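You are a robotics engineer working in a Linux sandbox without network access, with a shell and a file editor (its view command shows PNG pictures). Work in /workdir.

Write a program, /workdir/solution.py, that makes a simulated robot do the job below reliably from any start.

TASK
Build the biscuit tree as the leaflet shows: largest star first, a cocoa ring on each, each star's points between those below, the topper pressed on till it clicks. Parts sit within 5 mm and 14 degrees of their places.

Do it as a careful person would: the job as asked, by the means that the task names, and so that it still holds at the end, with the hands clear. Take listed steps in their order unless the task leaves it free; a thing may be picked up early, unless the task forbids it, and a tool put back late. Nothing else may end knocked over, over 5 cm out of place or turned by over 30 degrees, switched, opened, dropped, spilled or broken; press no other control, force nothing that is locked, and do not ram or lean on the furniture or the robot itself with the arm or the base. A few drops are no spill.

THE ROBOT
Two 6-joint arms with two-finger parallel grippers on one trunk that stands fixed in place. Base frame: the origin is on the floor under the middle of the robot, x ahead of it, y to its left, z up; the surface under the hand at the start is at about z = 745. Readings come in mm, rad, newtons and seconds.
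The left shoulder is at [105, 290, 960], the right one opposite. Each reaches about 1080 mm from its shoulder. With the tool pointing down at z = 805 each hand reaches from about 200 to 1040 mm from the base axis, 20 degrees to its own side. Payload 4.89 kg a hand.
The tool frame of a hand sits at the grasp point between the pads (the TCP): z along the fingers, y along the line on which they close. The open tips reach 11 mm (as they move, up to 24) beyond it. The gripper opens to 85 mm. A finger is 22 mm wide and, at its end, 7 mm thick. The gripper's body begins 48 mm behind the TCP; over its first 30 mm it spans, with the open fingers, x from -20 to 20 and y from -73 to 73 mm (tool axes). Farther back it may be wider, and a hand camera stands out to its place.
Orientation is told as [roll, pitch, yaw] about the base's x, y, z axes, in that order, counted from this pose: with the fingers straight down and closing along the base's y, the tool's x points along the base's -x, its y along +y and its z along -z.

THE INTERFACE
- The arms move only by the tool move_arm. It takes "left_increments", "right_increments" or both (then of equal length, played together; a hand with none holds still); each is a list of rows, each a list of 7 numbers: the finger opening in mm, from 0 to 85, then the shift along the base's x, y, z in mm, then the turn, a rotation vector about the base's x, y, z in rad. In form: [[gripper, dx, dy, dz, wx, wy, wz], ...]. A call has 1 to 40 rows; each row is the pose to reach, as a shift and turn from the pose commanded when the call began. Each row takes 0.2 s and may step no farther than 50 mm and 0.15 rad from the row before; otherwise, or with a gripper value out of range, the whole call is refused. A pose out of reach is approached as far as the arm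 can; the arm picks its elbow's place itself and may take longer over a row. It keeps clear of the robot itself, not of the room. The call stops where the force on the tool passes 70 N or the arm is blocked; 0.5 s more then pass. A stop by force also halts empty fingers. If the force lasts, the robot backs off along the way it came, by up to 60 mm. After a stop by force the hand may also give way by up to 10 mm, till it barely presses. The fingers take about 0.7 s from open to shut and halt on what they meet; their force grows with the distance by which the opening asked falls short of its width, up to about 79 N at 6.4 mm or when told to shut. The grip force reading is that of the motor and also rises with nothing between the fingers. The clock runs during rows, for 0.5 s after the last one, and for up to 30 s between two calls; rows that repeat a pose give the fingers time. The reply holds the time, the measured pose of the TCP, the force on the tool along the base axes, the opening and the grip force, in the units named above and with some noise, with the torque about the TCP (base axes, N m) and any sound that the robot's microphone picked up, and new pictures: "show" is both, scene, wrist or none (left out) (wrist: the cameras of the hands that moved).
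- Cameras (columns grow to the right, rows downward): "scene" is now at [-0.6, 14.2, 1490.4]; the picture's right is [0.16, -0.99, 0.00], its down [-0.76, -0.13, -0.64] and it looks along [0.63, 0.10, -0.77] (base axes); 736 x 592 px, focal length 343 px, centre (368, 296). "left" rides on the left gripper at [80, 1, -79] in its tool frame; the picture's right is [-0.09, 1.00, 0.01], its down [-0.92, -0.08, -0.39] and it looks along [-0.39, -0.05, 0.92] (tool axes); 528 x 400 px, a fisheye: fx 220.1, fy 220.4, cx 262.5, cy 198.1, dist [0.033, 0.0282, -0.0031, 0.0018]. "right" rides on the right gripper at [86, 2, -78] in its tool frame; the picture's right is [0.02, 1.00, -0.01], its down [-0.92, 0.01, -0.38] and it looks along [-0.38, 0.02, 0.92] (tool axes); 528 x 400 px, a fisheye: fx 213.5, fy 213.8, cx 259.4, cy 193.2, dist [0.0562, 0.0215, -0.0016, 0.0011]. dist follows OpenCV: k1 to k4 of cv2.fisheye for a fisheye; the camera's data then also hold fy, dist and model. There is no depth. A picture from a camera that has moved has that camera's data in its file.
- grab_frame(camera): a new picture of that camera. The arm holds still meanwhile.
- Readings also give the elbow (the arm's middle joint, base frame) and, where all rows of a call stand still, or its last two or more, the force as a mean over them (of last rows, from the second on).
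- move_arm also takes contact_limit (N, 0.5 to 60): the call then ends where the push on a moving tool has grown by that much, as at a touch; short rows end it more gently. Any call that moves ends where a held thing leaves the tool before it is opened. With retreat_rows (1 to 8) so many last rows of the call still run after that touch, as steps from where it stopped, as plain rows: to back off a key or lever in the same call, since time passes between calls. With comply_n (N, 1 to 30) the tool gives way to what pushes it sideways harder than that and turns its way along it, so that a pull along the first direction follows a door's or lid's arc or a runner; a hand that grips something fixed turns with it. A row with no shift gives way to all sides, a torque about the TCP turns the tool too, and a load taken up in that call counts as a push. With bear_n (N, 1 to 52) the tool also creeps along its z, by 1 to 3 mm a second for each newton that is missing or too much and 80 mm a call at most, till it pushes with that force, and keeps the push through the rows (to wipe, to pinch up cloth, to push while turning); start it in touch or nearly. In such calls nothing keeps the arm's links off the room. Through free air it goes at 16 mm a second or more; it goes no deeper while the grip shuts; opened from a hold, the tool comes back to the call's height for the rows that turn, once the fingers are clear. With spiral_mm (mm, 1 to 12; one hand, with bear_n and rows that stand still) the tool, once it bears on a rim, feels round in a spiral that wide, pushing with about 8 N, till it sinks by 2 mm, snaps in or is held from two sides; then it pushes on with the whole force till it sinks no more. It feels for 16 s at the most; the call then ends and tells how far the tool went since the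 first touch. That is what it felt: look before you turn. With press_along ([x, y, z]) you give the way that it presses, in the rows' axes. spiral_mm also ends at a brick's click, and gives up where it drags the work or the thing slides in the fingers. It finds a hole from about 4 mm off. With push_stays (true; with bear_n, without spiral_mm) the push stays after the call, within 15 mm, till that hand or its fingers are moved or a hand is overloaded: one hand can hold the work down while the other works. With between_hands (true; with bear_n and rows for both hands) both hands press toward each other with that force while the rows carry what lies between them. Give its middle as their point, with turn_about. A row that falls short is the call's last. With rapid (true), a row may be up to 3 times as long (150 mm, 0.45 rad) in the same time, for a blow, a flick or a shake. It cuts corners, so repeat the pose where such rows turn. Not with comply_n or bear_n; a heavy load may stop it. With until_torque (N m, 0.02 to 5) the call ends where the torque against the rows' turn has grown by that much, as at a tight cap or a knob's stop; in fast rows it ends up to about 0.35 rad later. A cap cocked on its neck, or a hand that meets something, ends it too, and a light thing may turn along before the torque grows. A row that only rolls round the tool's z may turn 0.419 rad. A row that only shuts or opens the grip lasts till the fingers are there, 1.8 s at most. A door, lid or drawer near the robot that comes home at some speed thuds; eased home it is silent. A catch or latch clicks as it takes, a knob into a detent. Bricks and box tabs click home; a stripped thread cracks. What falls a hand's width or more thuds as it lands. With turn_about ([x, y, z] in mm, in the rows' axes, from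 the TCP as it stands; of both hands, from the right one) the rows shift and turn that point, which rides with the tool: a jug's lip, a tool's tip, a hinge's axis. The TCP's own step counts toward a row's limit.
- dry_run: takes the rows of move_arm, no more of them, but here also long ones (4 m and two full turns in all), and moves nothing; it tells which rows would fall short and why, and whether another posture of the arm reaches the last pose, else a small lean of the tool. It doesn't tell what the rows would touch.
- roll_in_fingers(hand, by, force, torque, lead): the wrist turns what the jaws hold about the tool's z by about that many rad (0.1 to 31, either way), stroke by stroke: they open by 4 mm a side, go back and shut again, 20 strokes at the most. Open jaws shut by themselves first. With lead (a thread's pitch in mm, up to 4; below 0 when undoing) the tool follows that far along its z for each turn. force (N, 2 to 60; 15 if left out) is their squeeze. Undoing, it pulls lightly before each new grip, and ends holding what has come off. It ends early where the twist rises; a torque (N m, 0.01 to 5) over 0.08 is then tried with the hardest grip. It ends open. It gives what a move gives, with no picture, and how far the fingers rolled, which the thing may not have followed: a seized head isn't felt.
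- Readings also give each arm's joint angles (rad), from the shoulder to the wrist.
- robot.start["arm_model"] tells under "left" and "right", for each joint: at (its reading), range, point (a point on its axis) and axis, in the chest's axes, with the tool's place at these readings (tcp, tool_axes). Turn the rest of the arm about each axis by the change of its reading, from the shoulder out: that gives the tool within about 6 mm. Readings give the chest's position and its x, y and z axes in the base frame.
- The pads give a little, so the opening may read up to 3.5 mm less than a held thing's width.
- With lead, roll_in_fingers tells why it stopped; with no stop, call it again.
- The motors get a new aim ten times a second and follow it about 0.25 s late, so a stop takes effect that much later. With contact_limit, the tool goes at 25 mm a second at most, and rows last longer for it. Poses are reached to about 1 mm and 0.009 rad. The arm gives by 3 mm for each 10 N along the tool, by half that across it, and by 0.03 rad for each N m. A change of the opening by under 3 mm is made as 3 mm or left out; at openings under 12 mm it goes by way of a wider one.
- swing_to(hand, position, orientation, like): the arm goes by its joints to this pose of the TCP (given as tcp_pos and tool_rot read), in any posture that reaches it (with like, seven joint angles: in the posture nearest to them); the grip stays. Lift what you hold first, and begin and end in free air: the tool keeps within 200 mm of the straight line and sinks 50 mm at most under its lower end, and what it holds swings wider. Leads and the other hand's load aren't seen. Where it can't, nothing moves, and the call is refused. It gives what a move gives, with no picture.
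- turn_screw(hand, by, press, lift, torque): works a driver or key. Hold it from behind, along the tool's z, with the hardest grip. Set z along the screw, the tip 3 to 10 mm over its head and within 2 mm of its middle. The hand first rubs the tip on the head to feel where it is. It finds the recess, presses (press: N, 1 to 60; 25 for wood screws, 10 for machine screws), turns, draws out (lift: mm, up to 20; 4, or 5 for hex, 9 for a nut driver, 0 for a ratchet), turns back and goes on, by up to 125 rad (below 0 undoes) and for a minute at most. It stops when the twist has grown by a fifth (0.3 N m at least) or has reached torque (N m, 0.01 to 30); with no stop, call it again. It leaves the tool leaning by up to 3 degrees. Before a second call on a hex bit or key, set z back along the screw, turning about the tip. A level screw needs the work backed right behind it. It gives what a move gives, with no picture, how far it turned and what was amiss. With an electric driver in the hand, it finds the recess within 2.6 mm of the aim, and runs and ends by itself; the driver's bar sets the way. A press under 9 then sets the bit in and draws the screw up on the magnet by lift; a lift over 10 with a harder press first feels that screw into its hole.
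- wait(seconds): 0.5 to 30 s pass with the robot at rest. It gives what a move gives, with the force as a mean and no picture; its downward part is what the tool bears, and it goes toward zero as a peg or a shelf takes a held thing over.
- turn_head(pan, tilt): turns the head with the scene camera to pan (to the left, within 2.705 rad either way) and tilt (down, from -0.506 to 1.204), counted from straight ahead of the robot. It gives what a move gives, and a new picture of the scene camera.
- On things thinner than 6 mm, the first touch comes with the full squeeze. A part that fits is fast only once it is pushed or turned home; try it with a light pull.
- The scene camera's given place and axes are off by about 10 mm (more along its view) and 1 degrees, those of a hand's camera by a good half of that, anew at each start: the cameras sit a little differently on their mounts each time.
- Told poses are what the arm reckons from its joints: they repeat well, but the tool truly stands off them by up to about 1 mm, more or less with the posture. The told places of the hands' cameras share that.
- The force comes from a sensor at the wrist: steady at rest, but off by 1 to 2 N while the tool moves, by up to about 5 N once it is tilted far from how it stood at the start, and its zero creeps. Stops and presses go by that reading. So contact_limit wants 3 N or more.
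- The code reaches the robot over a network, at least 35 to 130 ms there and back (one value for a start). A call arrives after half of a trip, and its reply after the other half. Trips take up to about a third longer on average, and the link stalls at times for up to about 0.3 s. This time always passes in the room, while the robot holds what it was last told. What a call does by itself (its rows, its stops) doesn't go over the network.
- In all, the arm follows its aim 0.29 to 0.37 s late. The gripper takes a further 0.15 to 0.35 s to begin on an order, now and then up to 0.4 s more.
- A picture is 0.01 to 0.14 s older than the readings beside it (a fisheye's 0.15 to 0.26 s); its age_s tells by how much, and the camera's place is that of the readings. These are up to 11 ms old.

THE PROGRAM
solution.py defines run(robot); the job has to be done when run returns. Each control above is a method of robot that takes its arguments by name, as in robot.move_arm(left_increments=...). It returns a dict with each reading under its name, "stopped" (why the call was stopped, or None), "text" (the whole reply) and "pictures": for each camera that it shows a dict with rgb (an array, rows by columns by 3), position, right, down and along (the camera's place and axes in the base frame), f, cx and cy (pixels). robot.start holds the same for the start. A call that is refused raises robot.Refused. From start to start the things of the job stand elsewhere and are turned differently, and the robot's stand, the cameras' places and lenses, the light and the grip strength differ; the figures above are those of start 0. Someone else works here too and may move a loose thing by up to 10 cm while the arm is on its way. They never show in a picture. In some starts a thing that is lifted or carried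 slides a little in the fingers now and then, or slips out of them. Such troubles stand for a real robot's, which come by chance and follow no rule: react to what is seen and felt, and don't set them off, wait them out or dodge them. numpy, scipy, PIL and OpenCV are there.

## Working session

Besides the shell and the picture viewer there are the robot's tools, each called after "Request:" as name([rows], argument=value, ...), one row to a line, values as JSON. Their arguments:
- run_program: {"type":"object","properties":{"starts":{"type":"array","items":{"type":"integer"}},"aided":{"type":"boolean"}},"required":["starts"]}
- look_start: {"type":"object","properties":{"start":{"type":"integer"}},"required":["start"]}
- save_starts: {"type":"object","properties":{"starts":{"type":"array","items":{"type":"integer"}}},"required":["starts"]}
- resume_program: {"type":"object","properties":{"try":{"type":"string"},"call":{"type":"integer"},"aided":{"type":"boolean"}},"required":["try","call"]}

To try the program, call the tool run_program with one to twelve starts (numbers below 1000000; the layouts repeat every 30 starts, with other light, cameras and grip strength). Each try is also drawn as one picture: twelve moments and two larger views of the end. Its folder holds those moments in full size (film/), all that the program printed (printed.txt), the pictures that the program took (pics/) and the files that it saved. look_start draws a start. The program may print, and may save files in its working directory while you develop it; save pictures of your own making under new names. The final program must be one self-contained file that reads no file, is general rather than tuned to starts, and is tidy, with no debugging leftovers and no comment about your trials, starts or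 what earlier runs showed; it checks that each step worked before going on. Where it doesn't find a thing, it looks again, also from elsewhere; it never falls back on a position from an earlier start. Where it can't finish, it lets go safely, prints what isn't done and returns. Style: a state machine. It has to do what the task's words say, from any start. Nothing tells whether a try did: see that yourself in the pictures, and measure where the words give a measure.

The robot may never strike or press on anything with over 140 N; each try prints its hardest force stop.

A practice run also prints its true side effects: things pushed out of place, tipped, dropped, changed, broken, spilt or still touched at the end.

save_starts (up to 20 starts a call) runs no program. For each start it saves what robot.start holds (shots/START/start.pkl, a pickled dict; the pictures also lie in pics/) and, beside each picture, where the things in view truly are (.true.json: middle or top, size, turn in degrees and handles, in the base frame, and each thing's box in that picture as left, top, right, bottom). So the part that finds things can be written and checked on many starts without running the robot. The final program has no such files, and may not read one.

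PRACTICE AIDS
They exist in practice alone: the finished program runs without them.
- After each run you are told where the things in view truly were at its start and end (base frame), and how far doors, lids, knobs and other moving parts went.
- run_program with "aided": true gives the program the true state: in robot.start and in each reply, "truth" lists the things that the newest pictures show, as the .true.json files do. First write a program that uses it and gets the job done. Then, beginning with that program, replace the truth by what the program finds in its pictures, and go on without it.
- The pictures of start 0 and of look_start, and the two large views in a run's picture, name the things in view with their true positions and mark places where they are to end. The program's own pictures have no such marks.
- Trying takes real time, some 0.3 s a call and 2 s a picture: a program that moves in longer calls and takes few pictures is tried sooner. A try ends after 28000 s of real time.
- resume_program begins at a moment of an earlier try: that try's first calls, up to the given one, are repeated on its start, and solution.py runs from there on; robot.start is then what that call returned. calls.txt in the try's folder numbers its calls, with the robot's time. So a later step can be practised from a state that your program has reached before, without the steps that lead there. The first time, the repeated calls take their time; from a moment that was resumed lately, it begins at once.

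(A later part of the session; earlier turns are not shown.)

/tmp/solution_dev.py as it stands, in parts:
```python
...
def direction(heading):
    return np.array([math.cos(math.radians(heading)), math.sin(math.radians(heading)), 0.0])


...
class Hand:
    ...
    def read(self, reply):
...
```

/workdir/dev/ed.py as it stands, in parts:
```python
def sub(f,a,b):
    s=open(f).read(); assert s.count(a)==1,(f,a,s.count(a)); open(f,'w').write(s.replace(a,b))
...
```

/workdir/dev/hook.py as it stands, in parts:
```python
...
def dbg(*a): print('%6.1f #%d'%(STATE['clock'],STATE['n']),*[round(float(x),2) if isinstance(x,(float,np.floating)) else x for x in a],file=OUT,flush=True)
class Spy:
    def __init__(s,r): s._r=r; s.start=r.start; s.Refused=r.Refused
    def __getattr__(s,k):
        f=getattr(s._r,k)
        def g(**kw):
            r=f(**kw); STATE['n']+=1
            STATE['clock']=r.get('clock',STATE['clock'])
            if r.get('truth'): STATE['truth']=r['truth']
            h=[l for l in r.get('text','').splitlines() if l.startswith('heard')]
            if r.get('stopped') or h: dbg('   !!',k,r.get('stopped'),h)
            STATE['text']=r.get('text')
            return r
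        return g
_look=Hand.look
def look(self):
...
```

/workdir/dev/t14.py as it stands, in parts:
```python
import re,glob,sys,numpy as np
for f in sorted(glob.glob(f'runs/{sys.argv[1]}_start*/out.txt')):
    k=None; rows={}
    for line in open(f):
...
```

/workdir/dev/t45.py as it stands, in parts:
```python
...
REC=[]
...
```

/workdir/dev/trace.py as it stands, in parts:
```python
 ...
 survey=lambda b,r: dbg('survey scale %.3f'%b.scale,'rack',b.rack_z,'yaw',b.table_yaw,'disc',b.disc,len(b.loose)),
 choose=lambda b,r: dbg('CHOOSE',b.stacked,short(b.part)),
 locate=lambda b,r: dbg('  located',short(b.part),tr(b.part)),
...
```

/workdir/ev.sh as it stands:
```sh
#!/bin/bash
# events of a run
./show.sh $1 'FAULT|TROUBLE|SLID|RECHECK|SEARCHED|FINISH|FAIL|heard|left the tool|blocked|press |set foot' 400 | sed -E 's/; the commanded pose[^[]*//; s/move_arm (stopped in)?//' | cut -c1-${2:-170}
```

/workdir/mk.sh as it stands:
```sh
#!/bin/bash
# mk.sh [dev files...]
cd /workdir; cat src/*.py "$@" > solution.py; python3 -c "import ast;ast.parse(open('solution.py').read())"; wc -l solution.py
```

```bash
cd /workdir && cat >> dev/t45.py <<'EOF'
    w=max(REC,key=lambda r:r[3])
    if w[3]>35: print('      ',w[0],w[1],'strain %.0f heading %.0f k %d'%w[3:], 'by state',{t:round(max(r[3] for r in REC if r[1]==t)) for t in ('survey','scan','locate','reach','take','aim')})
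EOF
python3 dev/t45.py src | grep -B1 "by state"; python3 - <<'EOF'
exec(open('/workdir/dev/ed.py').read())
sub('/workdir/dev/hook.py','''            STATE['text']=r.get('text')
''','''            STATE['text']=r.get('text')
            odd=[l for l in r.get('text','').splitlines() if not KNOWN.match(l)]
            if odd: dbg('   ODD',k,STATE.get('state'),odd,'L',r.get('left_tcp_pos'),r.get('left_joint angles'),'R',r.get('right_tcp_pos'),r.get('right_joint angles'))
''')
sub('/workdir/dev/hook.py','class Spy:','''import re
KNOWN=re.compile(r'(clock:|left_|right_|chest |head pan|heard|(left|right) joints allow|stopped in row|truth|$)')
class Spy:''')
sub('/workdir/dev/trace.py'," choose=lambda"," find_wall=lambda b,r: dbg('wall',(b.table_end-b.disc)@direction(b.table_yaw+90),b.table_yaw),\n choose=lambda")
sub('/workdir/ev.sh','FAULT|','FAULT|ODD|')
EOF
cat show.sh; ./mk.sh dev/hook.py dev/trace.py dev/which.py dev/p22.py dev/faults.py; cp solution.py /tmp/s.py; cat > solution.py <<'EOF'
def run(robot):
    print(robot.grab_frame(camera='left')['text']); print('--')
    print(robot.move_arm(left_increments=[[85,0,0,-5,0,0,0]]*3)['text']); print('--')
    print(robot.move_arm(left_increments=[[65,0,0,0,0,0,0]]*3)['text']); print('--')
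    print(robot.move_arm(left_increments=[[65,0,0,-3,0,0,0]]*3,contact_limit=4)['text'])
EOF
```

```text
0 survey 109 scan 211 locate  90 reach  92 aim 100 | strain L 67 R 4 s298 r254 s271 r254 s248 s249 r254 r300
       left aim strain 67 heading 293 k 2 by state {'survey': 0, 'scan': 0, 'locate': 4, 'reach': 3, 'take': 0, 'aim': 67}
--
3 survey 118 scan 220 locate  87 reach  89 aim 100 | strain L 38 R 0 s267 s272 s277 r244 r290 s310 r290 r290
       left aim strain 38 heading 307 k 10 by state {'survey': 0, 'scan': 0, 'locate': 8, 'reach': 12, 'take': 12, 'aim': 38}
--
8 survey 158 scan 258 locate 105 reach 107 aim 118 | strain L 102 R 0 s259 s265 r248 s262 s248 r248 r248 r248
       left aim strain 102 heading 284 k 0 by state {'survey': 75, 'scan': 53, 'locate': 9, 'reach': 19, 'take': 19, 'aim': 102}
--
44 survey  77 scan 155 locate 106 reach 108 aim 114 | strain L 40 R 29 s332 s279 r256 s277 r256 s311 r256 r210
       left locate strain 40 heading 311 k 10 by state {'survey': 29, 'scan': 0, 'locate': 40, 'reach': 38, 'take': 30, 'aim': 34}
--
51 survey 149 scan 240 locate  94 reach  96 aim 106 | strain L 91 R 0 s273 s277 r254 r254 s292 s265 r254 r254
       left aim strain 91 heading 292 k 2 by state {'survey': 74, 'scan': 37, 'locate': 33, 'reach': 40, 'take': 40, 'aim': 91}
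52 survey 134 scan 226 locate  82 reach  84 aim  94 | strain L 79 R 0 s261 s246 r244 s289 r248 s266 r248 r248
       left survey strain 79 heading 309 k 0 by state {'survey': 79, 'scan': 38, 'locate': 21, 'reach': 30, 'take': 30, 'aim': 52}
#!/bin/bash
# show.sh run pattern
for d in runs/$1_start*; do echo "== $d"; grep -E '^ *[0-9.]+ #' $d/out.txt | grep -E "$2" | sed -E 's/ +/ /g' | cut -c1-${3:-190}; done
1571 solution.py
```

Request:
run_program(starts=[0], aided=true)

```text
start 0: the program ran to its end; ended at 5 s after 4 calls; force stops 0; side effects: none; picture: runs/025_start0/film.png
truly, at the start (base frame, mm): iced star biscuit middle [623.0, 549.0, 787.0], turned -12.0 degrees; cocoa ring biscuit middle [398.0, 566.0, 787.0], turned -83.0 degrees; iced star biscuit middle [513.0, 402.0, 787.0], turned 41.0 degrees; cocoa ring biscuit middle [405.0, 505.0, 787.0], turned -83.0 degrees; iced star biscuit middle [673.0, -102.0, 787.0], turned 55.0 degrees; cocoa ring biscuit middle [412.0, 443.0, 787.0], turned -83.0 degrees; iced star biscuit middle [644.0, 408.0, 787.0], turned -22.0 degrees; cocoa ring biscuit middle [424.0, 339.0, 787.0], turned -83.0 degrees; iced star biscuit middle [494.0, 548.0, 787.0], turned -111.0 degrees; cocoa ring biscuit middle [456.0, -111.0, 787.0], turned -78.0 degrees; iced star biscuit middle [576.0, -209.0, 787.0], turned -179.0 degrees; cocoa ring biscuit middle [468.0, -168.0, 787.0], turned -78.0 degrees; iced star biscuit middle [552.0, -108.0, 787.0], turned -165.0 degrees; cocoa ring biscuit middle [479.0, -224.0, 787.0], turned -78.0 degrees; iced star biscuit middle [699.0, -209.0, 787.0], turned 83.0 degrees; cocoa ring biscuit middle [491.0, -281.0, 787.0], turned -78.0 degrees
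truly, at the end (base frame, mm): iced star biscuit middle [623.0, 549.0, 787.0], turned -12.0 degrees; cocoa ring biscuit middle [398.0, 566.0, 787.0], turned -83.0 degrees; iced star biscuit middle [513.0, 402.0, 787.0], turned 41.0 degrees; cocoa ring biscuit middle [405.0, 505.0, 787.0], turned -83.0 degrees; iced star biscuit middle [673.0, -102.0, 787.0], turned 55.0 degrees; cocoa ring biscuit middle [412.0, 443.0, 787.0], turned -83.0 degrees; iced star biscuit middle [644.0, 408.0, 787.0], turned -22.0 degrees; cocoa ring biscuit middle [424.0, 339.0, 787.0], turned -83.0 degrees; iced star biscuit middle [494.0, 548.0, 787.0], turned -111.0 degrees; cocoa ring biscuit middle [456.0, -111.0, 787.0], turned -78.0 degrees; iced star biscuit middle [576.0, -209.0, 787.0], turned -179.0 degrees; cocoa ring biscuit middle [468.0, -168.0, 787.0], turned -78.0 degrees; iced star biscuit middle [552.0, -108.0, 787.0], turned -165.0 degrees; cocoa ring biscuit middle [479.0, -224.0, 787.0], turned -78.0 degrees; iced star biscuit middle [699.0, -209.0, 787.0], turned 83.0 degrees; cocoa ring biscuit middle [491.0, -281.0, 787.0], turned -78.0 degrees
_wrist_force: [0.0, 0.2, 0.3]
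left_mean force: [0.04, 0.36, 0.07]
left_ft_torque: [-0.01, 0.02, 0.01]
left_finger_gap: 85.1
left_grasp_force: 0.0
left_joint angles: [-0.333, 0.021, 0.0, 1.714, 1.735, 1.571, -0.333]
left_elbow: [71.0, 416.0, 1384.9]
right_tcp_pos: [638.0, -140.3, 1022.6]
right_tool_rot: [-0.002, 0.0, 0.002]
right_wrist_force: [0.1, -0.1, 0.1]
right_mean force: [0.01, 0.02, 0.0]
right_ft_torque: [0.02, 0.02, 0.0]
right_finger_gap: 85.1
right_grasp_force: 0.1
right_joint angles: [0.241, 0.354, 0.0, 1.459, 1.812, 1.573, 0.239]
right_elbow: [200.9, -378.0, 1359.1]
left joints allow a turn about the tool's z of: [2.618, -3.316]
chest position: [0.1, 0.1, 959.9]
chest axes: [[1.0, 0.0, 0.0], [0.0, 1.0, 0.0], [0.0, 0.0, 1.0]]
head pan, tilt: [0.164, 0.874]
--
clock: 3.2
left_tcp_pos: [572.4, 455.7, 1078.9]
left_tool_rot: [0.0, 0.0, 0.0]
left_wrist_force: [0.0, 0.3, 0.2]
left_mean force: [0.08, 0.3, 0.09]
left_ft_torque: [-0.03, 0.0, 0.01]
left_finger_gap: 65.4
left_grasp_force: 0.1
left_joint angles: [-0.333, 0.021, 0.0, 1.714, 1.733, 1.571, -0.333]
left_elbow: [71.0, 416.0, 1384.9]
right_tcp_pos: [638.0, -140.3, 1022.6]
right_tool_rot: [-0.002, 0.0, 0.002]
right_wrist_force: [0.0, 0.0, 0.1]
right_mean force: [0.0, 0.02, 0.0]
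right_ft_torque: [-0.01, 0.0, 0.0]
right_finger_gap: 85.1
right_grasp_force: 0.0
right_joint angles: [0.241, 0.354, 0.0, 1.459, 1.812, 1.573, 0.239]
right_elbow: [200.9, -378.0, 1359.1]
left joints allow a turn about the tool's z of: [2.618, -3.316]
chest position: [0.1, 0.1, 959.9]
chest axes: [[1.0, 0.0, 0.0], [0.0, 1.0, 0.0], [0.0, 0.0, 1.0]]
head pan, tilt: [0.164, 0.874]
--
clock: 4.5
left_tcp_pos: [572.2, 455.8, 1075.8]
left_tool_rot: [0.0, 0.0, 0.0]
left_wrist_force: [-0.5, 0.1, 0.1]
left_mean force: [-0.33, 0.02, 0.11]
left_ft_torque: [-0.01, -0.08, 0.01]
left_finger_gap: 65.4
left_grasp_force: 0.1
left_joint angles: [-0.333, 0.023, 0.0, 1.719, 1.742, 1.571, -0.333]
left_elbow: [71.0, 416.0, 1384.9]
right_tcp_pos: [638.0, -140.3, 1022.6]
right_tool_rot: [-0.002, 0.0, 0.002]
right_wrist_force: [0.1, 0.1, 0.1]
right_mean force: [0.02, 0.01, 0.04]
right_ft_torque: [-0.01, 0.01, 0.0]
right_finger_gap: 85.1
right_grasp_force: 0.2
right_joint angles: [0.241, 0.354, 0.0, 1.459, 1.812, 1.573, 0.239]
right_elbow: [200.9, -378.0, 1359.1]
left joints allow a turn about the tool's z of: [2.618, -3.316]
chest position: [0.1, 0.1, 959.9]
chest axes: [[1.0, 0.0, 0.0], [0.0, 1.0, 0.0], [0.0, 0.0, 1.0]]
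head pan, tilt: [0.164, 0.874]
```

```bash
cd /workdir; ./mk.sh dev/hook.py dev/trace.py
```

```text
1517 solution.py
```

Request:
run_program(starts=[72,76,74,73,81,82,68,95,69,92,94,71])

```text
start 72: the program ran to its end; ended at 1594 s after 954 calls; force stops 0; side effects: none; picture: runs/026_start72/film.png
truly, at the start (base frame, mm): iced star biscuit middle [594.0, 172.0, 789.0], turned 69.0 degrees; cocoa ring biscuit middle [556.0, 366.0, 789.0], turned -107.0 degrees; iced star biscuit middle [753.0, 260.0, 789.0], turned -44.0 degrees; cocoa ring biscuit middle [538.0, 307.0, 789.0], turned -107.0 degrees; iced star biscuit middle [677.0, -272.0, 789.0], turned -105.0 degrees; cocoa ring biscuit middle [520.0, 249.0, 789.0], turned -107.0 degrees; iced star biscuit middle [715.0, 124.0, 789.0], turned -37.0 degrees; cocoa ring biscuit middle [489.0, 150.0, 789.0], turned -107.0 degrees; iced star biscuit middle [636.0, 311.0, 789.0], turned -12.0 degrees; cocoa ring biscuit middle [463.0, -268.0, 789.0], turned -82.0 degrees; iced star biscuit middle [576.0, -372.0, 789.0], turned -104.0 degrees; cocoa ring biscuit middle [471.0, -325.0, 789.0], turned -82.0 degrees; iced star biscuit middle [558.0, -270.0, 789.0], turned -16.0 degrees; cocoa ring biscuit middle [479.0, -381.0, 789.0], turned -82.0 degrees; iced star biscuit middle [697.0, -378.0, 789.0], turned -5.0 degrees; cocoa ring biscuit middle [488.0, -438.0, 789.0], turned -82.0 degrees
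truly, at the end (base frame, mm): iced star biscuit middle [665.0, -81.0, 770.0], turned 91.0 degrees; cocoa ring biscuit middle [666.0, -81.0, 913.0], turned -152.0 degrees; iced star biscuit middle [665.0, -82.0, 787.0], turned -60.0 degrees; cocoa ring biscuit middle [666.0, -81.0, 879.0], turned -107.0 degrees; iced star biscuit middle [666.0, -81.0, 804.0], turned -89.0 degrees; iced star biscuit middle [666.0, -81.0, 820.0], turned -60.0 degrees; iced star biscuit middle [665.0, -81.0, 837.0], turned -30.0 degrees; iced star biscuit middle [666.0, -81.0, 854.0], turned -119.0 degrees; iced star biscuit middle [666.0, -81.0, 870.0], turned -30.0 degrees; iced star biscuit middle [666.0, -81.0, 887.0], turned -60.0 degrees; cocoa ring biscuit middle [666.0, -81.0, 862.0], turned -72.0 degrees; iced star biscuit middle [665.0, -81.0, 904.0], turned 30.0 degrees; cocoa ring biscuit middle [666.0, -81.0, 896.0], turned -72.0 degrees; marzipan topper middle [665.0, -81.0, 942.0], turned 91.0 degrees; small star board middle [596.0, -364.0, 769.0], turned -82.0 degrees; large star board middle [646.0, 219.0, 769.0], turned -107.0 degrees
The tree is built and the topper has clicked.

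start 76: the program ran to its end; ended at 1457 s after 829 calls; force stops 0; side effects: none; picture: runs/026_start76/film.png
truly, at the start (base frame, mm): iced star biscuit middle [645.0, 336.0, 791.0], turned 137.0 degrees; cocoa ring biscuit middle [446.0, 430.0, 791.0], turned -104.0 degrees; iced star biscuit middle [493.0, 241.0, 791.0], turned 74.0 degrees; cocoa ring biscuit middle [431.0, 371.0, 791.0], turned -104.0 degrees; iced star biscuit middle [615.0, 200.0, 791.0], turned -113.0 degrees; cocoa ring biscuit middle [416.0, 313.0, 791.0], turned -104.0 degrees; iced star biscuit middle [621.0, -293.0, 791.0], turned 139.0 degrees; cocoa ring biscuit middle [390.0, 214.0, 791.0], turned -104.0 degrees; iced star biscuit middle [527.0, 380.0, 791.0], turned 93.0 degrees; cocoa ring biscuit middle [422.0, -222.0, 791.0], turned -100.0 degrees; iced star biscuit middle [495.0, -355.0, 791.0], turned -43.0 degrees; cocoa ring biscuit middle [412.0, -278.0, 791.0], turned -100.0 degrees; iced star biscuit middle [510.0, -254.0, 791.0], turned -34.0 degrees; cocoa ring biscuit middle [402.0, -334.0, 791.0], turned -100.0 degrees; iced star biscuit middle [607.0, -398.0, 791.0], turned -23.0 degrees; cocoa ring biscuit middle [392.0, -389.0, 791.0], turned -100.0 degrees
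truly, at the end (base frame, mm): iced star biscuit middle [541.0, -35.0, 772.0], turned 81.0 degrees; cocoa ring biscuit middle [541.0, -35.0, 913.0], turned -115.0 degrees; iced star biscuit middle [541.0, -34.0, 789.0], turned 52.0 degrees; cocoa ring biscuit middle [542.0, -34.0, 879.0], turned -115.0 degrees; iced star biscuit middle [542.0, -35.0, 805.0], turned -98.0 degrees; iced star biscuit middle [542.0, -34.0, 822.0], turned 172.0 degrees; iced star biscuit middle [542.0, -34.0, 838.0], turned 82.0 degrees; iced star biscuit middle [542.0, -35.0, 855.0], turned -68.0 degrees; iced star biscuit middle [541.0, -34.0, 871.0], turned -38.0 degrees; iced star biscuit middle [542.0, -35.0, 888.0], turned -68.0 degrees; cocoa ring biscuit middle [541.0, -35.0, 863.0], turned -126.0 degrees; iced star biscuit middle [541.0, -35.0, 904.0], turned 22.0 degrees; cocoa ring biscuit middle [542.0, -35.0, 896.0], turned -125.0 degrees; marzipan topper middle [541.0, -35.0, 942.0], turned -99.0 degrees; small star board middle [516.0, -354.0, 771.0], turned -100.0 degrees; large star board middle [542.0, 290.0, 771.0], turned -104.0 degrees
The tree is built and the topper has clicked.

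start 74: the program ran to its end; ended at 1415 s after 851 calls; force stops 0; side effects: none; picture: runs/026_start74/film.png
truly, at the start (base frame, mm): iced star biscuit middle [630.0, 318.0, 782.0], turned -138.0 degrees; cocoa ring biscuit middle [402.0, 329.0, 782.0], turned -82.0 degrees; iced star biscuit middle [522.0, 166.0, 782.0], turned 169.0 degrees; cocoa ring biscuit middle [410.0, 267.0, 782.0], turned -82.0 degrees; iced star biscuit middle [655.0, 175.0, 782.0], turned 27.0 degrees; cocoa ring biscuit middle [419.0, 205.0, 782.0], turned -82.0 degrees; iced star biscuit middle [474.0, -330.0, 782.0], turned -106.0 degrees; cocoa ring biscuit middle [434.0, 100.0, 782.0], turned -82.0 degrees; iced star biscuit middle [605.0, -264.0, 782.0], turned 34.0 degrees; cocoa ring biscuit middle [397.0, -192.0, 782.0], turned -100.0 degrees; iced star biscuit middle [499.0, 314.0, 782.0], turned -49.0 degrees; cocoa ring biscuit middle [387.0, -250.0, 782.0], turned -100.0 degrees; iced star biscuit middle [489.0, -224.0, 782.0], turned -62.0 degrees; cocoa ring biscuit middle [377.0, -308.0, 782.0], turned -100.0 degrees; iced star biscuit middle [591.0, -374.0, 782.0], turned -47.0 degrees; cocoa ring biscuit middle [367.0, -366.0, 782.0], turned -100.0 degrees
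truly, at the end (base frame, mm): iced star biscuit middle [556.0, -68.0, 763.0], turned 145.0 degrees; cocoa ring biscuit middle [556.0, -67.0, 909.0], turned -66.0 degrees; iced star biscuit middle [556.0, -68.0, 780.0], turned 176.0 degrees; cocoa ring biscuit middle [556.0, -68.0, 874.0], turned -67.0 degrees; iced star biscuit middle [556.0, -68.0, 797.0], turned 26.0 degrees; iced star biscuit middle [556.0, -67.0, 814.0], turned -124.0 degrees; iced star biscuit middle [556.0, -67.0, 831.0], turned 26.0 degrees; iced star biscuit middle [556.0, -68.0, 848.0], turned -4.0 degrees; iced star biscuit middle [555.0, -67.0, 866.0], turned -94.0 degrees; iced star biscuit middle [555.0, -67.0, 883.0], turned -64.0 degrees; iced star biscuit middle [555.0, -68.0, 900.0], turned -34.0 degrees; cocoa ring biscuit middle [555.0, -67.0, 891.0], turned 45.0 degrees; marzipan topper middle [556.0, -68.0, 940.0], turned 86.0 degrees; small star board middle [496.0, -328.0, 761.0], turned -100.0 degrees; large star board middle [550.0, 233.0, 761.0], turned -82.0 degrees; marble tree stand middle [556.0, -68.0, 834.0], turned -36.0 degrees
The tree is built and the topper has clicked.

start 73: the program ran to its end; ended at 1355 s after 838 calls; force stops 0; side effects: none; picture: runs/026_start73/film.png
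truly, at the start (base frame, mm): iced star biscuit middle [747.0, 413.0, 791.0], turned -171.0 degrees; cocoa ring biscuit middle [526.0, 499.0, 791.0], turned -100.0 degrees; iced star biscuit middle [591.0, 299.0, 791.0], turned 130.0 degrees; cocoa ring biscuit middle [514.0, 435.0, 791.0], turned -100.0 degrees; iced star biscuit middle [654.0, -156.0, 791.0], turned -175.0 degrees; cocoa ring biscuit middle [502.0, 371.0, 791.0], turned -100.0 degrees; iced star biscuit middle [529.0, -241.0, 791.0], turned 26.0 degrees; cocoa ring biscuit middle [482.0, 263.0, 791.0], turned -100.0 degrees; iced star biscuit middle [617.0, 452.0, 791.0], turned -48.0 degrees; cocoa ring biscuit middle [431.0, -110.0, 791.0], turned -92.0 degrees; iced star biscuit middle [724.0, 265.0, 791.0], turned 91.0 degrees; cocoa ring biscuit middle [429.0, -171.0, 791.0], turned -92.0 degrees; iced star biscuit middle [531.0, -131.0, 791.0], turned -26.0 degrees; cocoa ring biscuit middle [426.0, -232.0, 791.0], turned -92.0 degrees; iced star biscuit middle [655.0, -271.0, 791.0], turned -18.0 degrees; cocoa ring biscuit middle [424.0, -293.0, 791.0], turned -92.0 degrees
truly, at the end (base frame, mm): iced star biscuit middle [631.0, 42.0, 771.0], turned 142.0 degrees; cocoa ring biscuit middle [630.0, 42.0, 922.0], turned -115.0 degrees; iced star biscuit middle [631.0, 42.0, 789.0], turned 113.0 degrees; cocoa ring biscuit middle [631.0, 42.0, 887.0], turned -116.0 degrees; iced star biscuit middle [630.0, 42.0, 806.0], turned -157.0 degrees; iced star biscuit middle [630.0, 43.0, 824.0], turned 52.0 degrees; iced star biscuit middle [631.0, 42.0, 842.0], turned -37.0 degrees; iced star biscuit middle [631.0, 42.0, 860.0], turned 112.0 degrees; iced star biscuit middle [630.0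, 42.0, 878.0], turned -38.0 degrees; iced star biscuit middle [631.0, 42.0, 895.0], turned -68.0 degrees; iced star biscuit middle [631.0, 43.0, 913.0], turned -38.0 degrees; cocoa ring biscuit middle [631.0, 42.0, 904.0], turned -124.0 degrees; marzipan topper middle [630.0, 42.0, 954.0], turned 82.0 degrees; small star board middle [551.0, -237.0, 769.0], turned -92.0 degrees; large star board middle [640.0, 356.0, 769.0], turned -100.0 degrees; marble tree stand middle [630.0, 42.0, 844.0], turned -111.0 degrees
The tree is built and the topper has clicked.

start 81: the program ran to its end; ended at 1688 s after 969 calls; force stops 0; side effects: none; picture: runs/026_start81/film.png
truly, at the start (base frame, mm): iced star biscuit middle [555.0, 451.0, 788.0], turned 143.0 degrees; cocoa ring biscuit middle [324.0, 472.0, 788.0], turned -84.0 degrees; iced star biscuit middle [439.0, 302.0, 788.0], turned -73.0 degrees; cocoa ring biscuit middle [330.0, 409.0, 788.0], turned -84.0 degrees; iced star biscuit middle [646.0, -99.0, 788.0], turned 77.0 degrees; cocoa ring biscuit middle [337.0, 346.0, 788.0], turned -84.0 degrees; iced star biscuit middle [529.0, -189.0, 788.0], turned -131.0 degrees; cocoa ring biscuit middle [347.0, 239.0, 788.0], turned -84.0 degrees; iced star biscuit middle [574.0, 305.0, 788.0], turned 52.0 degrees; cocoa ring biscuit middle [426.0, -67.0, 788.0], turned -89.0 degrees; iced star biscuit middle [422.0, 453.0, 788.0], turned 85.0 degrees; cocoa ring biscuit middle [427.0, -127.0, 788.0], turned 68.0 degrees; iced star biscuit middle [524.0, -82.0, 788.0], turned 94.0 degrees; cocoa ring biscuit middle [428.0, -187.0, 788.0], turned -170.0 degrees; iced star biscuit middle [654.0, -211.0, 788.0], turned -177.0 degrees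; cocoa ring biscuit middle [430.0, -246.0, 788.0], turned -89.0 degrees
truly, at the end (base frame, mm): iced star biscuit middle [519.0, 111.0, 769.0], turned 156.0 degrees; cocoa ring biscuit middle [519.0, 110.0, 899.0], turned -57.0 degrees; iced star biscuit middle [518.0, 111.0, 786.0], turned -54.0 degrees; iced star biscuit middle [519.0, 111.0, 803.0], turned 96.0 degrees; iced star biscuit middle [518.0, 111.0, 821.0], turned -114.0 degrees; iced star biscuit middle [519.0, 111.0, 838.0], turned 96.0 degrees; iced star biscuit middle [518.0, 111.0, 856.0], turned 126.0 degrees; iced star biscuit middle [519.0, 110.0, 873.0], turned 96.0 degrees; iced star biscuit middle [519.0, 111.0, 890.0], turned -174.0 degrees; cocoa ring biscuit middle [519.0, 111.0, 882.0], turned -112.0 degrees; iced star biscuit middle [519.0, 111.0, 908.0], turned 156.0 degrees; cocoa ring biscuit middle [519.0, 111.0, 917.0], turned -111.0 degrees; marzipan topper middle [519.0, 111.0, 948.0], turned 96.0 degrees; small star board middle [550.0, -184.0, 767.0], turned -89.0 degrees; large star board middle [470.0, 369.0, 767.0], turned -84.0 degrees; salt shaker middle [819.0, -148.0, 796.0], turned 40.0 degrees
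The tree is built and the topper has clicked.

start 82: the program ran to its end; ended at 1356 s after 830 calls; force stops 0; side effects: none; picture: runs/026_start82/film.png
truly, at the start (base frame, mm): iced star biscuit middle [547.0, 443.0, 782.0], turned -49.0 degrees; cocoa ring biscuit middle [330.0, 480.0, 782.0], turned -89.0 degrees; iced star biscuit middle [427.0, 310.0, 782.0], turned 56.0 degrees; cocoa ring biscuit middle [331.0, 419.0, 782.0], turned -89.0 degrees; iced star biscuit middle [631.0, -122.0, 782.0], turned 148.0 degrees; cocoa ring biscuit middle [333.0, 359.0, 782.0], turned -89.0 degrees; iced star biscuit middle [518.0, -206.0, 782.0], turned 79.0 degrees; cocoa ring biscuit middle [335.0, 257.0, 782.0], turned -93.0 degrees; iced star biscuit middle [555.0, 303.0, 782.0], turned 169.0 degrees; cocoa ring biscuit middle [422.0, -88.0, 782.0], turned -90.0 degrees; iced star biscuit middle [422.0, 454.0, 782.0], turned -34.0 degrees; cocoa ring biscuit middle [422.0, -145.0, 782.0], turned -90.0 degrees; iced star biscuit middle [515.0, -104.0, 782.0], turned 120.0 degrees; cocoa ring biscuit middle [422.0, -202.0, 782.0], turned -90.0 degrees; iced star biscuit middle [636.0, -229.0, 782.0], turned -29.0 degrees; cocoa ring biscuit middle [422.0, -258.0, 782.0], turned -90.0 degrees
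truly, at the end (base frame, mm): iced star biscuit middle [541.0, 82.0, 764.0], turned -88.0 degrees; cocoa ring biscuit middle [540.0, 82.0, 904.0], turned -61.0 degrees; iced star biscuit middle [541.0, 82.0, 780.0], turned 63.0 degrees; cocoa ring biscuit middle [540.0, 81.0, 871.0], turned -60.0 degrees; iced star biscuit middle [541.0, 82.0, 797.0], turned 152.0 degrees; iced star biscuit middle [541.0, 82.0, 813.0], turned 62.0 degrees; iced star biscuit middle [540.0, 82.0, 830.0], turned 152.0 degrees; iced star biscuit middle [540.0, 82.0, 846.0], turned 2.0 degrees; iced star biscuit middle [541.0, 81.0, 863.0], turned 152.0 degrees; iced star biscuit middle [542.0, 82.0, 879.0], turned -58.0 degrees; iced star biscuit middle [541.0, 82.0, 896.0], turned 152.0 degrees; cocoa ring biscuit middle [542.0, 82.0, 888.0], turned -116.0 degrees; marzipan topper middle [541.0, 82.0, 934.0], turned 92.0 degrees; small star board middle [538.0, -202.0, 762.0], turned -90.0 degrees; large star board middle [461.0, 371.0, 762.0], turned -89.0 degrees; marble tree stand middle [541.0, 82.0, 832.0], turned -72.0 degrees
The tree is built and the topper has clicked.

start 68: the program ran to its end; ended at 1478 s after 856 calls; force stops 0; side effects: none; picture: runs/026_start68/film.png
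truly, at the start (base frame, mm): iced star biscuit middle [416.0, 381.0, 781.0], turned 9.0 degrees; cocoa ring biscuit middle [318.0, 558.0, 781.0], turned -89.0 degrees; iced star biscuit middle [543.0, 517.0, 781.0], turned -105.0 degrees; cocoa ring biscuit middle [318.0, 495.0, 781.0], turned -89.0 degrees; iced star biscuit middle [600.0, -47.0, 781.0], turned -58.0 degrees; cocoa ring biscuit middle [319.0, 433.0, 781.0], turned -89.0 degrees; iced star biscuit middle [549.0, 373.0, 781.0], turned -128.0 degrees; cocoa ring biscuit middle [320.0, 327.0, 781.0], turned -89.0 degrees; iced star biscuit middle [412.0, 530.0, 781.0], turned -52.0 degrees; cocoa ring biscuit middle [380.0, -48.0, 781.0], turned -80.0 degrees; iced star biscuit middle [499.0, -152.0, 781.0], turned -31.0 degrees; cocoa ring biscuit middle [390.0, -106.0, 781.0], turned -80.0 degrees; iced star biscuit middle [478.0, -48.0, 781.0], turned -10.0 degrees; cocoa ring biscuit middle [400.0, -164.0, 781.0], turned -80.0 degrees; iced star biscuit middle [623.0, -155.0, 781.0], turned -3.0 degrees; cocoa ring biscuit middle [410.0, -222.0, 781.0], turned -80.0 degrees
truly, at the end (base frame, mm): iced star biscuit middle [511.0, 159.0, 761.0], turned 34.0 degrees; cocoa ring biscuit middle [512.0, 159.0, 890.0], turned -59.0 degrees; iced star biscuit middle [512.0, 159.0, 778.0], turned -115.0 degrees; iced star biscuit middle [511.0, 159.0, 796.0], turned -26.0 degrees; iced star biscuit middle [512.0, 159.0, 813.0], turned -117.0 degrees; iced star biscuit middle [511.0, 159.0, 830.0], turned -27.0 degrees; iced star biscuit middle [511.0, 158.0, 847.0], turned -57.0 degrees; iced star biscuit middle [512.0, 159.0, 864.0], turned -26.0 degrees; iced star biscuit middle [512.0, 159.0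, 881.0], turned -56.0 degrees; cocoa ring biscuit middle [512.0, 159.0, 873.0], turned -113.0 degrees; iced star biscuit middle [511.0, 159.0, 898.0], turned -26.0 degrees; cocoa ring biscuit middle [511.0, 159.0, 907.0], turned -113.0 degrees; marzipan topper middle [511.0, 159.0, 938.0], turned 94.0 degrees; small star board middle [519.0, -144.0, 760.0], turned -80.0 degrees; large star board middle [452.0, 444.0, 760.0], turned -89.0 degrees; marble tree stand middle [511.0, 159.0, 832.0], turned -87.0 degrees
The tree is built and the topper has clicked.

start 95: the program ran to its end; ended at 1452 s after 861 calls; force stops 0; side effects: none; picture: runs/026_start95/film.png
truly, at the start (base frame, mm): iced star biscuit middle [521.0, 229.0, 786.0], turned -153.0 degrees; cocoa ring biscuit middle [455.0, 423.0, 786.0], turned -99.0 degrees; iced star biscuit middle [678.0, -261.0, 786.0], turned 74.0 degrees; cocoa ring biscuit middle [444.0, 361.0, 786.0], turned -99.0 degrees; iced star biscuit middle [671.0, 343.0, 786.0], turned 55.0 degrees; cocoa ring biscuit middle [434.0, 298.0, 786.0], turned -99.0 degrees; iced star biscuit middle [551.0, -338.0, 786.0], turned 29.0 degrees; cocoa ring biscuit middle [416.0, 192.0, 786.0], turned -99.0 degrees; iced star biscuit middle [652.0, 198.0, 786.0], turned 88.0 degrees; cocoa ring biscuit middle [462.0, -205.0, 786.0], turned -95.0 degrees; iced star biscuit middle [544.0, 379.0, 786.0], turned -44.0 degrees; cocoa ring biscuit middle [457.0, -265.0, 786.0], turned -95.0 degrees; iced star biscuit middle [558.0, -231.0, 786.0], turned 179.0 degrees; cocoa ring biscuit middle [452.0, -324.0, 786.0], turned -95.0 degrees; iced star biscuit middle [672.0, -373.0, 786.0], turned -110.0 degrees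; cocoa ring biscuit middle [447.0, -383.0, 786.0], turned -95.0 degrees
truly, at the end (base frame, mm): iced star biscuit middle [585.0, -35.0, 767.0], turned -148.0 degrees; cocoa ring biscuit middle [585.0, -35.0, 914.0], turned -16.0 degrees; iced star biscuit middle [587.0, -35.0, 784.0], turned 62.0 degrees; cocoa ring biscuit middle [586.0, -35.0, 879.0], turned -106.0 degrees; iced star biscuit middle [585.0, -36.0, 801.0], turned 32.0 degrees; iced star biscuit middle [586.0, -36.0, 819.0], turned 63.0 degrees; iced star biscuit middle [585.0, -35.0, 836.0], turned 92.0 degrees; iced star biscuit middle [586.0, -36.0, 853.0], turned -58.0 degrees; iced star biscuit middle [586.0, -36.0, 871.0], turned -148.0 degrees; iced star biscuit middle [586.0, -35.0, 888.0], turned -118.0 degrees; iced star biscuit middle [586.0, -35.0, 905.0], turned 152.0 degrees; cocoa ring biscuit middle [586.0, -36.0, 897.0], turned -116.0 degrees; marzipan topper middle [586.0, -35.0, 945.0], turned -88.0 degrees; small star board middle [573.0, -335.0, 765.0], turned -95.0 degrees; large star board middle [568.0, 286.0, 765.0], turned -99.0 degrees; salt shaker middle [479.0, -610.0, 794.0], turned -112.0 degrees
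The tree is built and the topper has clicked.

start 69: the program ran to its end; ended at 1449 s after 835 calls; force stops 0; side effects: none; picture: runs/026_start69/film.png
truly, at the start (base frame, mm): iced star biscuit middle [766.0, 422.0, 779.0], turned -128.0 degrees; cocoa ring biscuit middle [544.0, 478.0, 779.0], turned -93.0 degrees; iced star biscuit middle [718.0, -168.0, 779.0], turned 4.0 degrees; cocoa ring biscuit middle [540.0, 415.0, 779.0], turned -93.0 degrees; iced star biscuit middle [630.0, 294.0, 779.0], turned 1.0 degrees; cocoa ring biscuit middle [537.0, 353.0, 779.0], turned -93.0 degrees; iced star biscuit middle [763.0, 277.0, 779.0], turned 124.0 degrees; cocoa ring biscuit middle [531.0, 247.0, 779.0], turned -93.0 degrees; iced star biscuit middle [588.0, -236.0, 779.0], turned 38.0 degrees; cocoa ring biscuit middle [508.0, -100.0, 779.0], turned -99.0 degrees; iced star biscuit middle [637.0, 444.0, 779.0], turned -79.0 degrees; cocoa ring biscuit middle [500.0, -158.0, 779.0], turned -99.0 degrees; iced star biscuit middle [602.0, -131.0, 779.0], turned -88.0 degrees; cocoa ring biscuit middle [491.0, -216.0, 779.0], turned -99.0 degrees; iced star biscuit middle [706.0, -279.0, 779.0], turned 73.0 degrees; cocoa ring biscuit middle [482.0, -275.0, 779.0], turned -99.0 degrees
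truly, at the end (base frame, mm): iced star biscuit middle [653.0, 21.0, 760.0], turned 148.0 degrees; cocoa ring biscuit middle [653.0, 21.0, 906.0], turned -20.0 degrees; iced star biscuit middle [653.0, 21.0, 777.0], turned -1.0 degrees; cocoa ring biscuit middle [653.0, 21.0, 889.0], turned -110.0 degrees; iced star biscuit middle [653.0, 21.0, 794.0], turned -32.0 degrees; iced star biscuit middle [653.0, 21.0, 811.0], turned 118.0 degrees; iced star biscuit middle [653.0, 20.0, 828.0], turned 28.0 degrees; iced star biscuit middle [653.0, 21.0, 846.0], turned -2.0 degrees; iced star biscuit middle [653.0, 21.0, 863.0], turned -92.0 degrees; iced star biscuit middle [653.0, 20.0, 880.0], turned 57.0 degrees; iced star biscuit middle [653.0, 21.0, 897.0], turned -33.0 degrees; marzipan topper middle [652.0, 21.0, 937.0], turned 88.0 degrees; small star board middle [610.0, -235.0, 758.0], turned -99.0 degrees; large star board middle [670.0, 355.0, 758.0], turned -93.0 degrees; marble tree stand middle [652.0, 21.0, 831.0], turned -70.0 degrees; salt shaker middle [923.0, 284.0, 787.0], turned -9.0 degrees
The tree is built and the topper has clicked.

start 92: the program ran to its end; ended at 1667 s after 944 calls; force stops 0; side effects: none; picture: runs/026_start92/film.png
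truly, at the start (base frame, mm): iced star biscuit middle [538.0, 336.0, 798.0], turned -29.0 degrees; cocoa ring biscuit middle [413.0, 503.0, 798.0], turned 155.0 degrees; iced star biscuit middle [745.0, -144.0, 798.0], turned 154.0 degrees; cocoa ring biscuit middle [423.0, 439.0, 798.0], turned -82.0 degrees; iced star biscuit middle [648.0, 493.0, 798.0], turned -35.0 degrees; cocoa ring biscuit middle [432.0, 376.0, 798.0], turned -82.0 degrees; iced star biscuit middle [674.0, 347.0, 798.0], turned -49.0 degrees; cocoa ring biscuit middle [448.0, 268.0, 798.0], turned -82.0 degrees; iced star biscuit middle [655.0, -264.0, 798.0], turned 5.0 degrees; cocoa ring biscuit middle [522.0, -173.0, 798.0], turned -73.0 degrees; iced star biscuit middle [513.0, 488.0, 798.0], turned -11.0 degrees; cocoa ring biscuit middle [539.0, -231.0, 798.0], turned -73.0 degrees; iced star biscuit middle [621.0, -161.0, 798.0], turned -7.0 degrees; cocoa ring biscuit middle [556.0, -289.0, 798.0], turned -4.0 degrees; iced star biscuit middle [783.0, -252.0, 798.0], turned -21.0 degrees; cocoa ring biscuit middle [574.0, -346.0, 798.0], turned -73.0 degrees
truly, at the end (base frame, mm): iced star biscuit middle [639.0, 65.0, 778.0], turned -23.0 degrees; cocoa ring biscuit middle [640.0, 65.0, 928.0], turned 135.0 degrees; iced star biscuit middle [640.0, 65.0, 795.0], turned -173.0 degrees; cocoa ring biscuit middle [639.0, 65.0, 892.0], turned -55.0 degrees; iced star biscuit middle [640.0, 64.0, 813.0], turned -83.0 degrees; iced star biscuit middle [640.0, 64.0, 831.0], turned -54.0 degrees; iced star biscuit middle [639.0, 65.0, 848.0], turned -23.0 degrees; iced star biscuit middle [639.0, 64.0, 866.0], turned 67.0 degrees; iced star biscuit middle [639.0, 65.0, 883.0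], turned -23.0 degrees; iced star biscuit middle [640.0, 65.0, 901.0], turned -53.0 degrees; iced star biscuit middle [640.0, 65.0, 919.0], turned -143.0 degrees; cocoa ring biscuit middle [639.0, 64.0, 910.0], turned -66.0 degrees; marzipan topper middle [639.0, 65.0, 959.0], turned 97.0 degrees; small star board middle [675.0, -253.0, 776.0], turned -73.0 degrees; large star board middle [566.0, 406.0, 776.0], turned -82.0 degrees; salt shaker middle [960.0, -222.0, 805.0], turned 24.0 degrees
The tree is built and the topper has clicked.

start 94: the program ran to its end; ended at 1575 s after 885 calls; force stops 0; side effects: none; picture: runs/026_start94/film.png
truly, at the start (base frame, mm): iced star biscuit middle [516.0, 198.0, 797.0], turned 31.0 degrees; cocoa ring biscuit middle [408.0, 371.0, 797.0], turned -87.0 degrees; iced star biscuit middle [636.0, 341.0, 797.0], turned -114.0 degrees; cocoa ring biscuit middle [412.0, 308.0, 797.0], turned -87.0 degrees; iced star biscuit middle [681.0, -171.0, 797.0], turned -64.0 degrees; cocoa ring biscuit middle [415.0, 245.0, 797.0], turned -87.0 degrees; iced star biscuit middle [569.0, -267.0, 797.0], turned 2.0 degrees; cocoa ring biscuit middle [422.0, 139.0, 797.0], turned -87.0 degrees; iced star biscuit middle [650.0, 196.0, 797.0], turned -49.0 degrees; cocoa ring biscuit middle [460.0, -151.0, 797.0], turned 115.0 degrees; iced star biscuit middle [505.0, 348.0, 797.0], turned 95.0 degrees; cocoa ring biscuit middle [465.0, -210.0, 797.0], turned -86.0 degrees; iced star biscuit middle [558.0, -160.0, 797.0], turned 140.0 degrees; cocoa ring biscuit middle [469.0, -269.0, 797.0], turned -86.0 degrees; iced star biscuit middle [694.0, -282.0, 797.0], turned 129.0 degrees; cocoa ring biscuit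 middle [473.0, -328.0, 797.0], turned -86.0 degrees
truly, at the end (base frame, mm): iced star biscuit middle [620.0, -10.0, 777.0], turned 34.0 degrees; cocoa ring biscuit middle [620.0, -10.0, 924.0], turned -59.0 degrees; iced star biscuit middle [620.0, -10.0, 794.0], turned -117.0 degrees; cocoa ring biscuit middle [619.0, -11.0, 890.0], turned -59.0 degrees; iced star biscuit middle [619.0, -11.0, 812.0], turned -87.0 degrees; iced star biscuit middle [619.0, -11.0, 829.0], turned 3.0 degrees; iced star biscuit middle [620.0, -11.0, 846.0], turned -27.0 degrees; iced star biscuit middle [620.0, -11.0, 864.0], turned 123.0 degrees; iced star biscuit middle [619.0, -11.0, 881.0], turned 153.0 degrees; iced star biscuit middle [619.0, -10.0, 898.0], turned 123.0 degrees; iced star biscuit middle [619.0, -11.0, 916.0], turned 153.0 degrees; cocoa ring biscuit middle [619.0, -11.0, 907.0], turned -69.0 degrees; marzipan topper middle [619.0, -11.0, 955.0], turned 93.0 degrees; small star board middle [590.0, -260.0, 776.0], turned -86.0 degrees; large star board middle [549.0, 263.0, 776.0], turned -87.0 degrees; marble tree stand middle [619.0, -11.0, 849.0], turned -73.0 degrees
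The tree is built and the topper has clicked.

start 71: the program ran to its end; ended at 1479 s after 853 calls; force stops 0; side effects: none; picture: runs/026_start71/film.png
truly, at the start (base frame, mm): iced star biscuit middle [572.0, 131.0, 790.0], turned -142.0 degrees; cocoa ring biscuit middle [443.0, 276.0, 790.0], turned -77.0 degrees; iced star biscuit middle [662.0, 285.0, 790.0], turned 46.0 degrees; cocoa ring biscuit middle [456.0, 218.0, 790.0], turned -77.0 degrees; iced star biscuit middle [665.0, -312.0, 790.0], turned -60.0 degrees; cocoa ring biscuit middle [470.0, 159.0, 790.0], turned -77.0 degrees; iced star biscuit middle [564.0, -410.0, 790.0], turned 160.0 degrees; cocoa ring biscuit middle [494.0, 60.0, 790.0], turned -77.0 degrees; iced star biscuit middle [698.0, 151.0, 790.0], turned -154.0 degrees; cocoa ring biscuit middle [454.0, -306.0, 790.0], turned -82.0 degrees; iced star biscuit middle [537.0, 270.0, 790.0], turned -82.0 degrees; cocoa ring biscuit middle [461.0, -362.0, 790.0], turned -82.0 degrees; iced star biscuit middle [548.0, -309.0, 790.0], turned 177.0 degrees; cocoa ring biscuit middle [469.0, -418.0, 790.0], turned -82.0 degrees; iced star biscuit middle [683.0, -417.0, 790.0], turned -5.0 degrees; cocoa ring biscuit middle [477.0, -474.0, 790.0], turned -82.0 degrees
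truly, at the end (base frame, mm): iced star biscuit middle [617.0, -82.0, 771.0], turned -150.0 degrees; cocoa ring biscuit middle [617.0, -82.0, 878.0], turned -61.0 degrees; iced star biscuit middle [618.0, -82.0, 788.0], turned 1.0 degrees; iced star biscuit middle [617.0, -81.0, 804.0], turned -29.0 degrees; iced star biscuit middle [618.0, -81.0, 821.0], turned -179.0 degrees; iced star biscuit middle [617.0, -81.0, 837.0], turned -149.0 degrees; iced star biscuit middle [618.0, -81.0, 854.0], turned -59.0 degrees; iced star biscuit middle [617.0, -81.0, 870.0], turned -149.0 degrees; iced star biscuit middle [617.0, -82.0, 887.0], turned -59.0 degrees; cocoa ring biscuit middle [617.0, -81.0, 895.0], turned -72.0 degrees; iced star biscuit middle [617.0, -81.0, 903.0], turned 31.0 degrees; cocoa ring biscuit middle [617.0, -82.0, 911.0], turned -72.0 degrees; marzipan topper middle [617.0, -81.0, 941.0], turned 91.0 degrees; small star board middle [583.0, -402.0, 770.0], turned -82.0 degrees; large star board middle [592.0, 198.0, 770.0], turned -77.0 degrees; marble tree stand middle [617.0, -81.0, 839.0], turned -71.0 degrees
The tree is built and the topper has clicked.
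```

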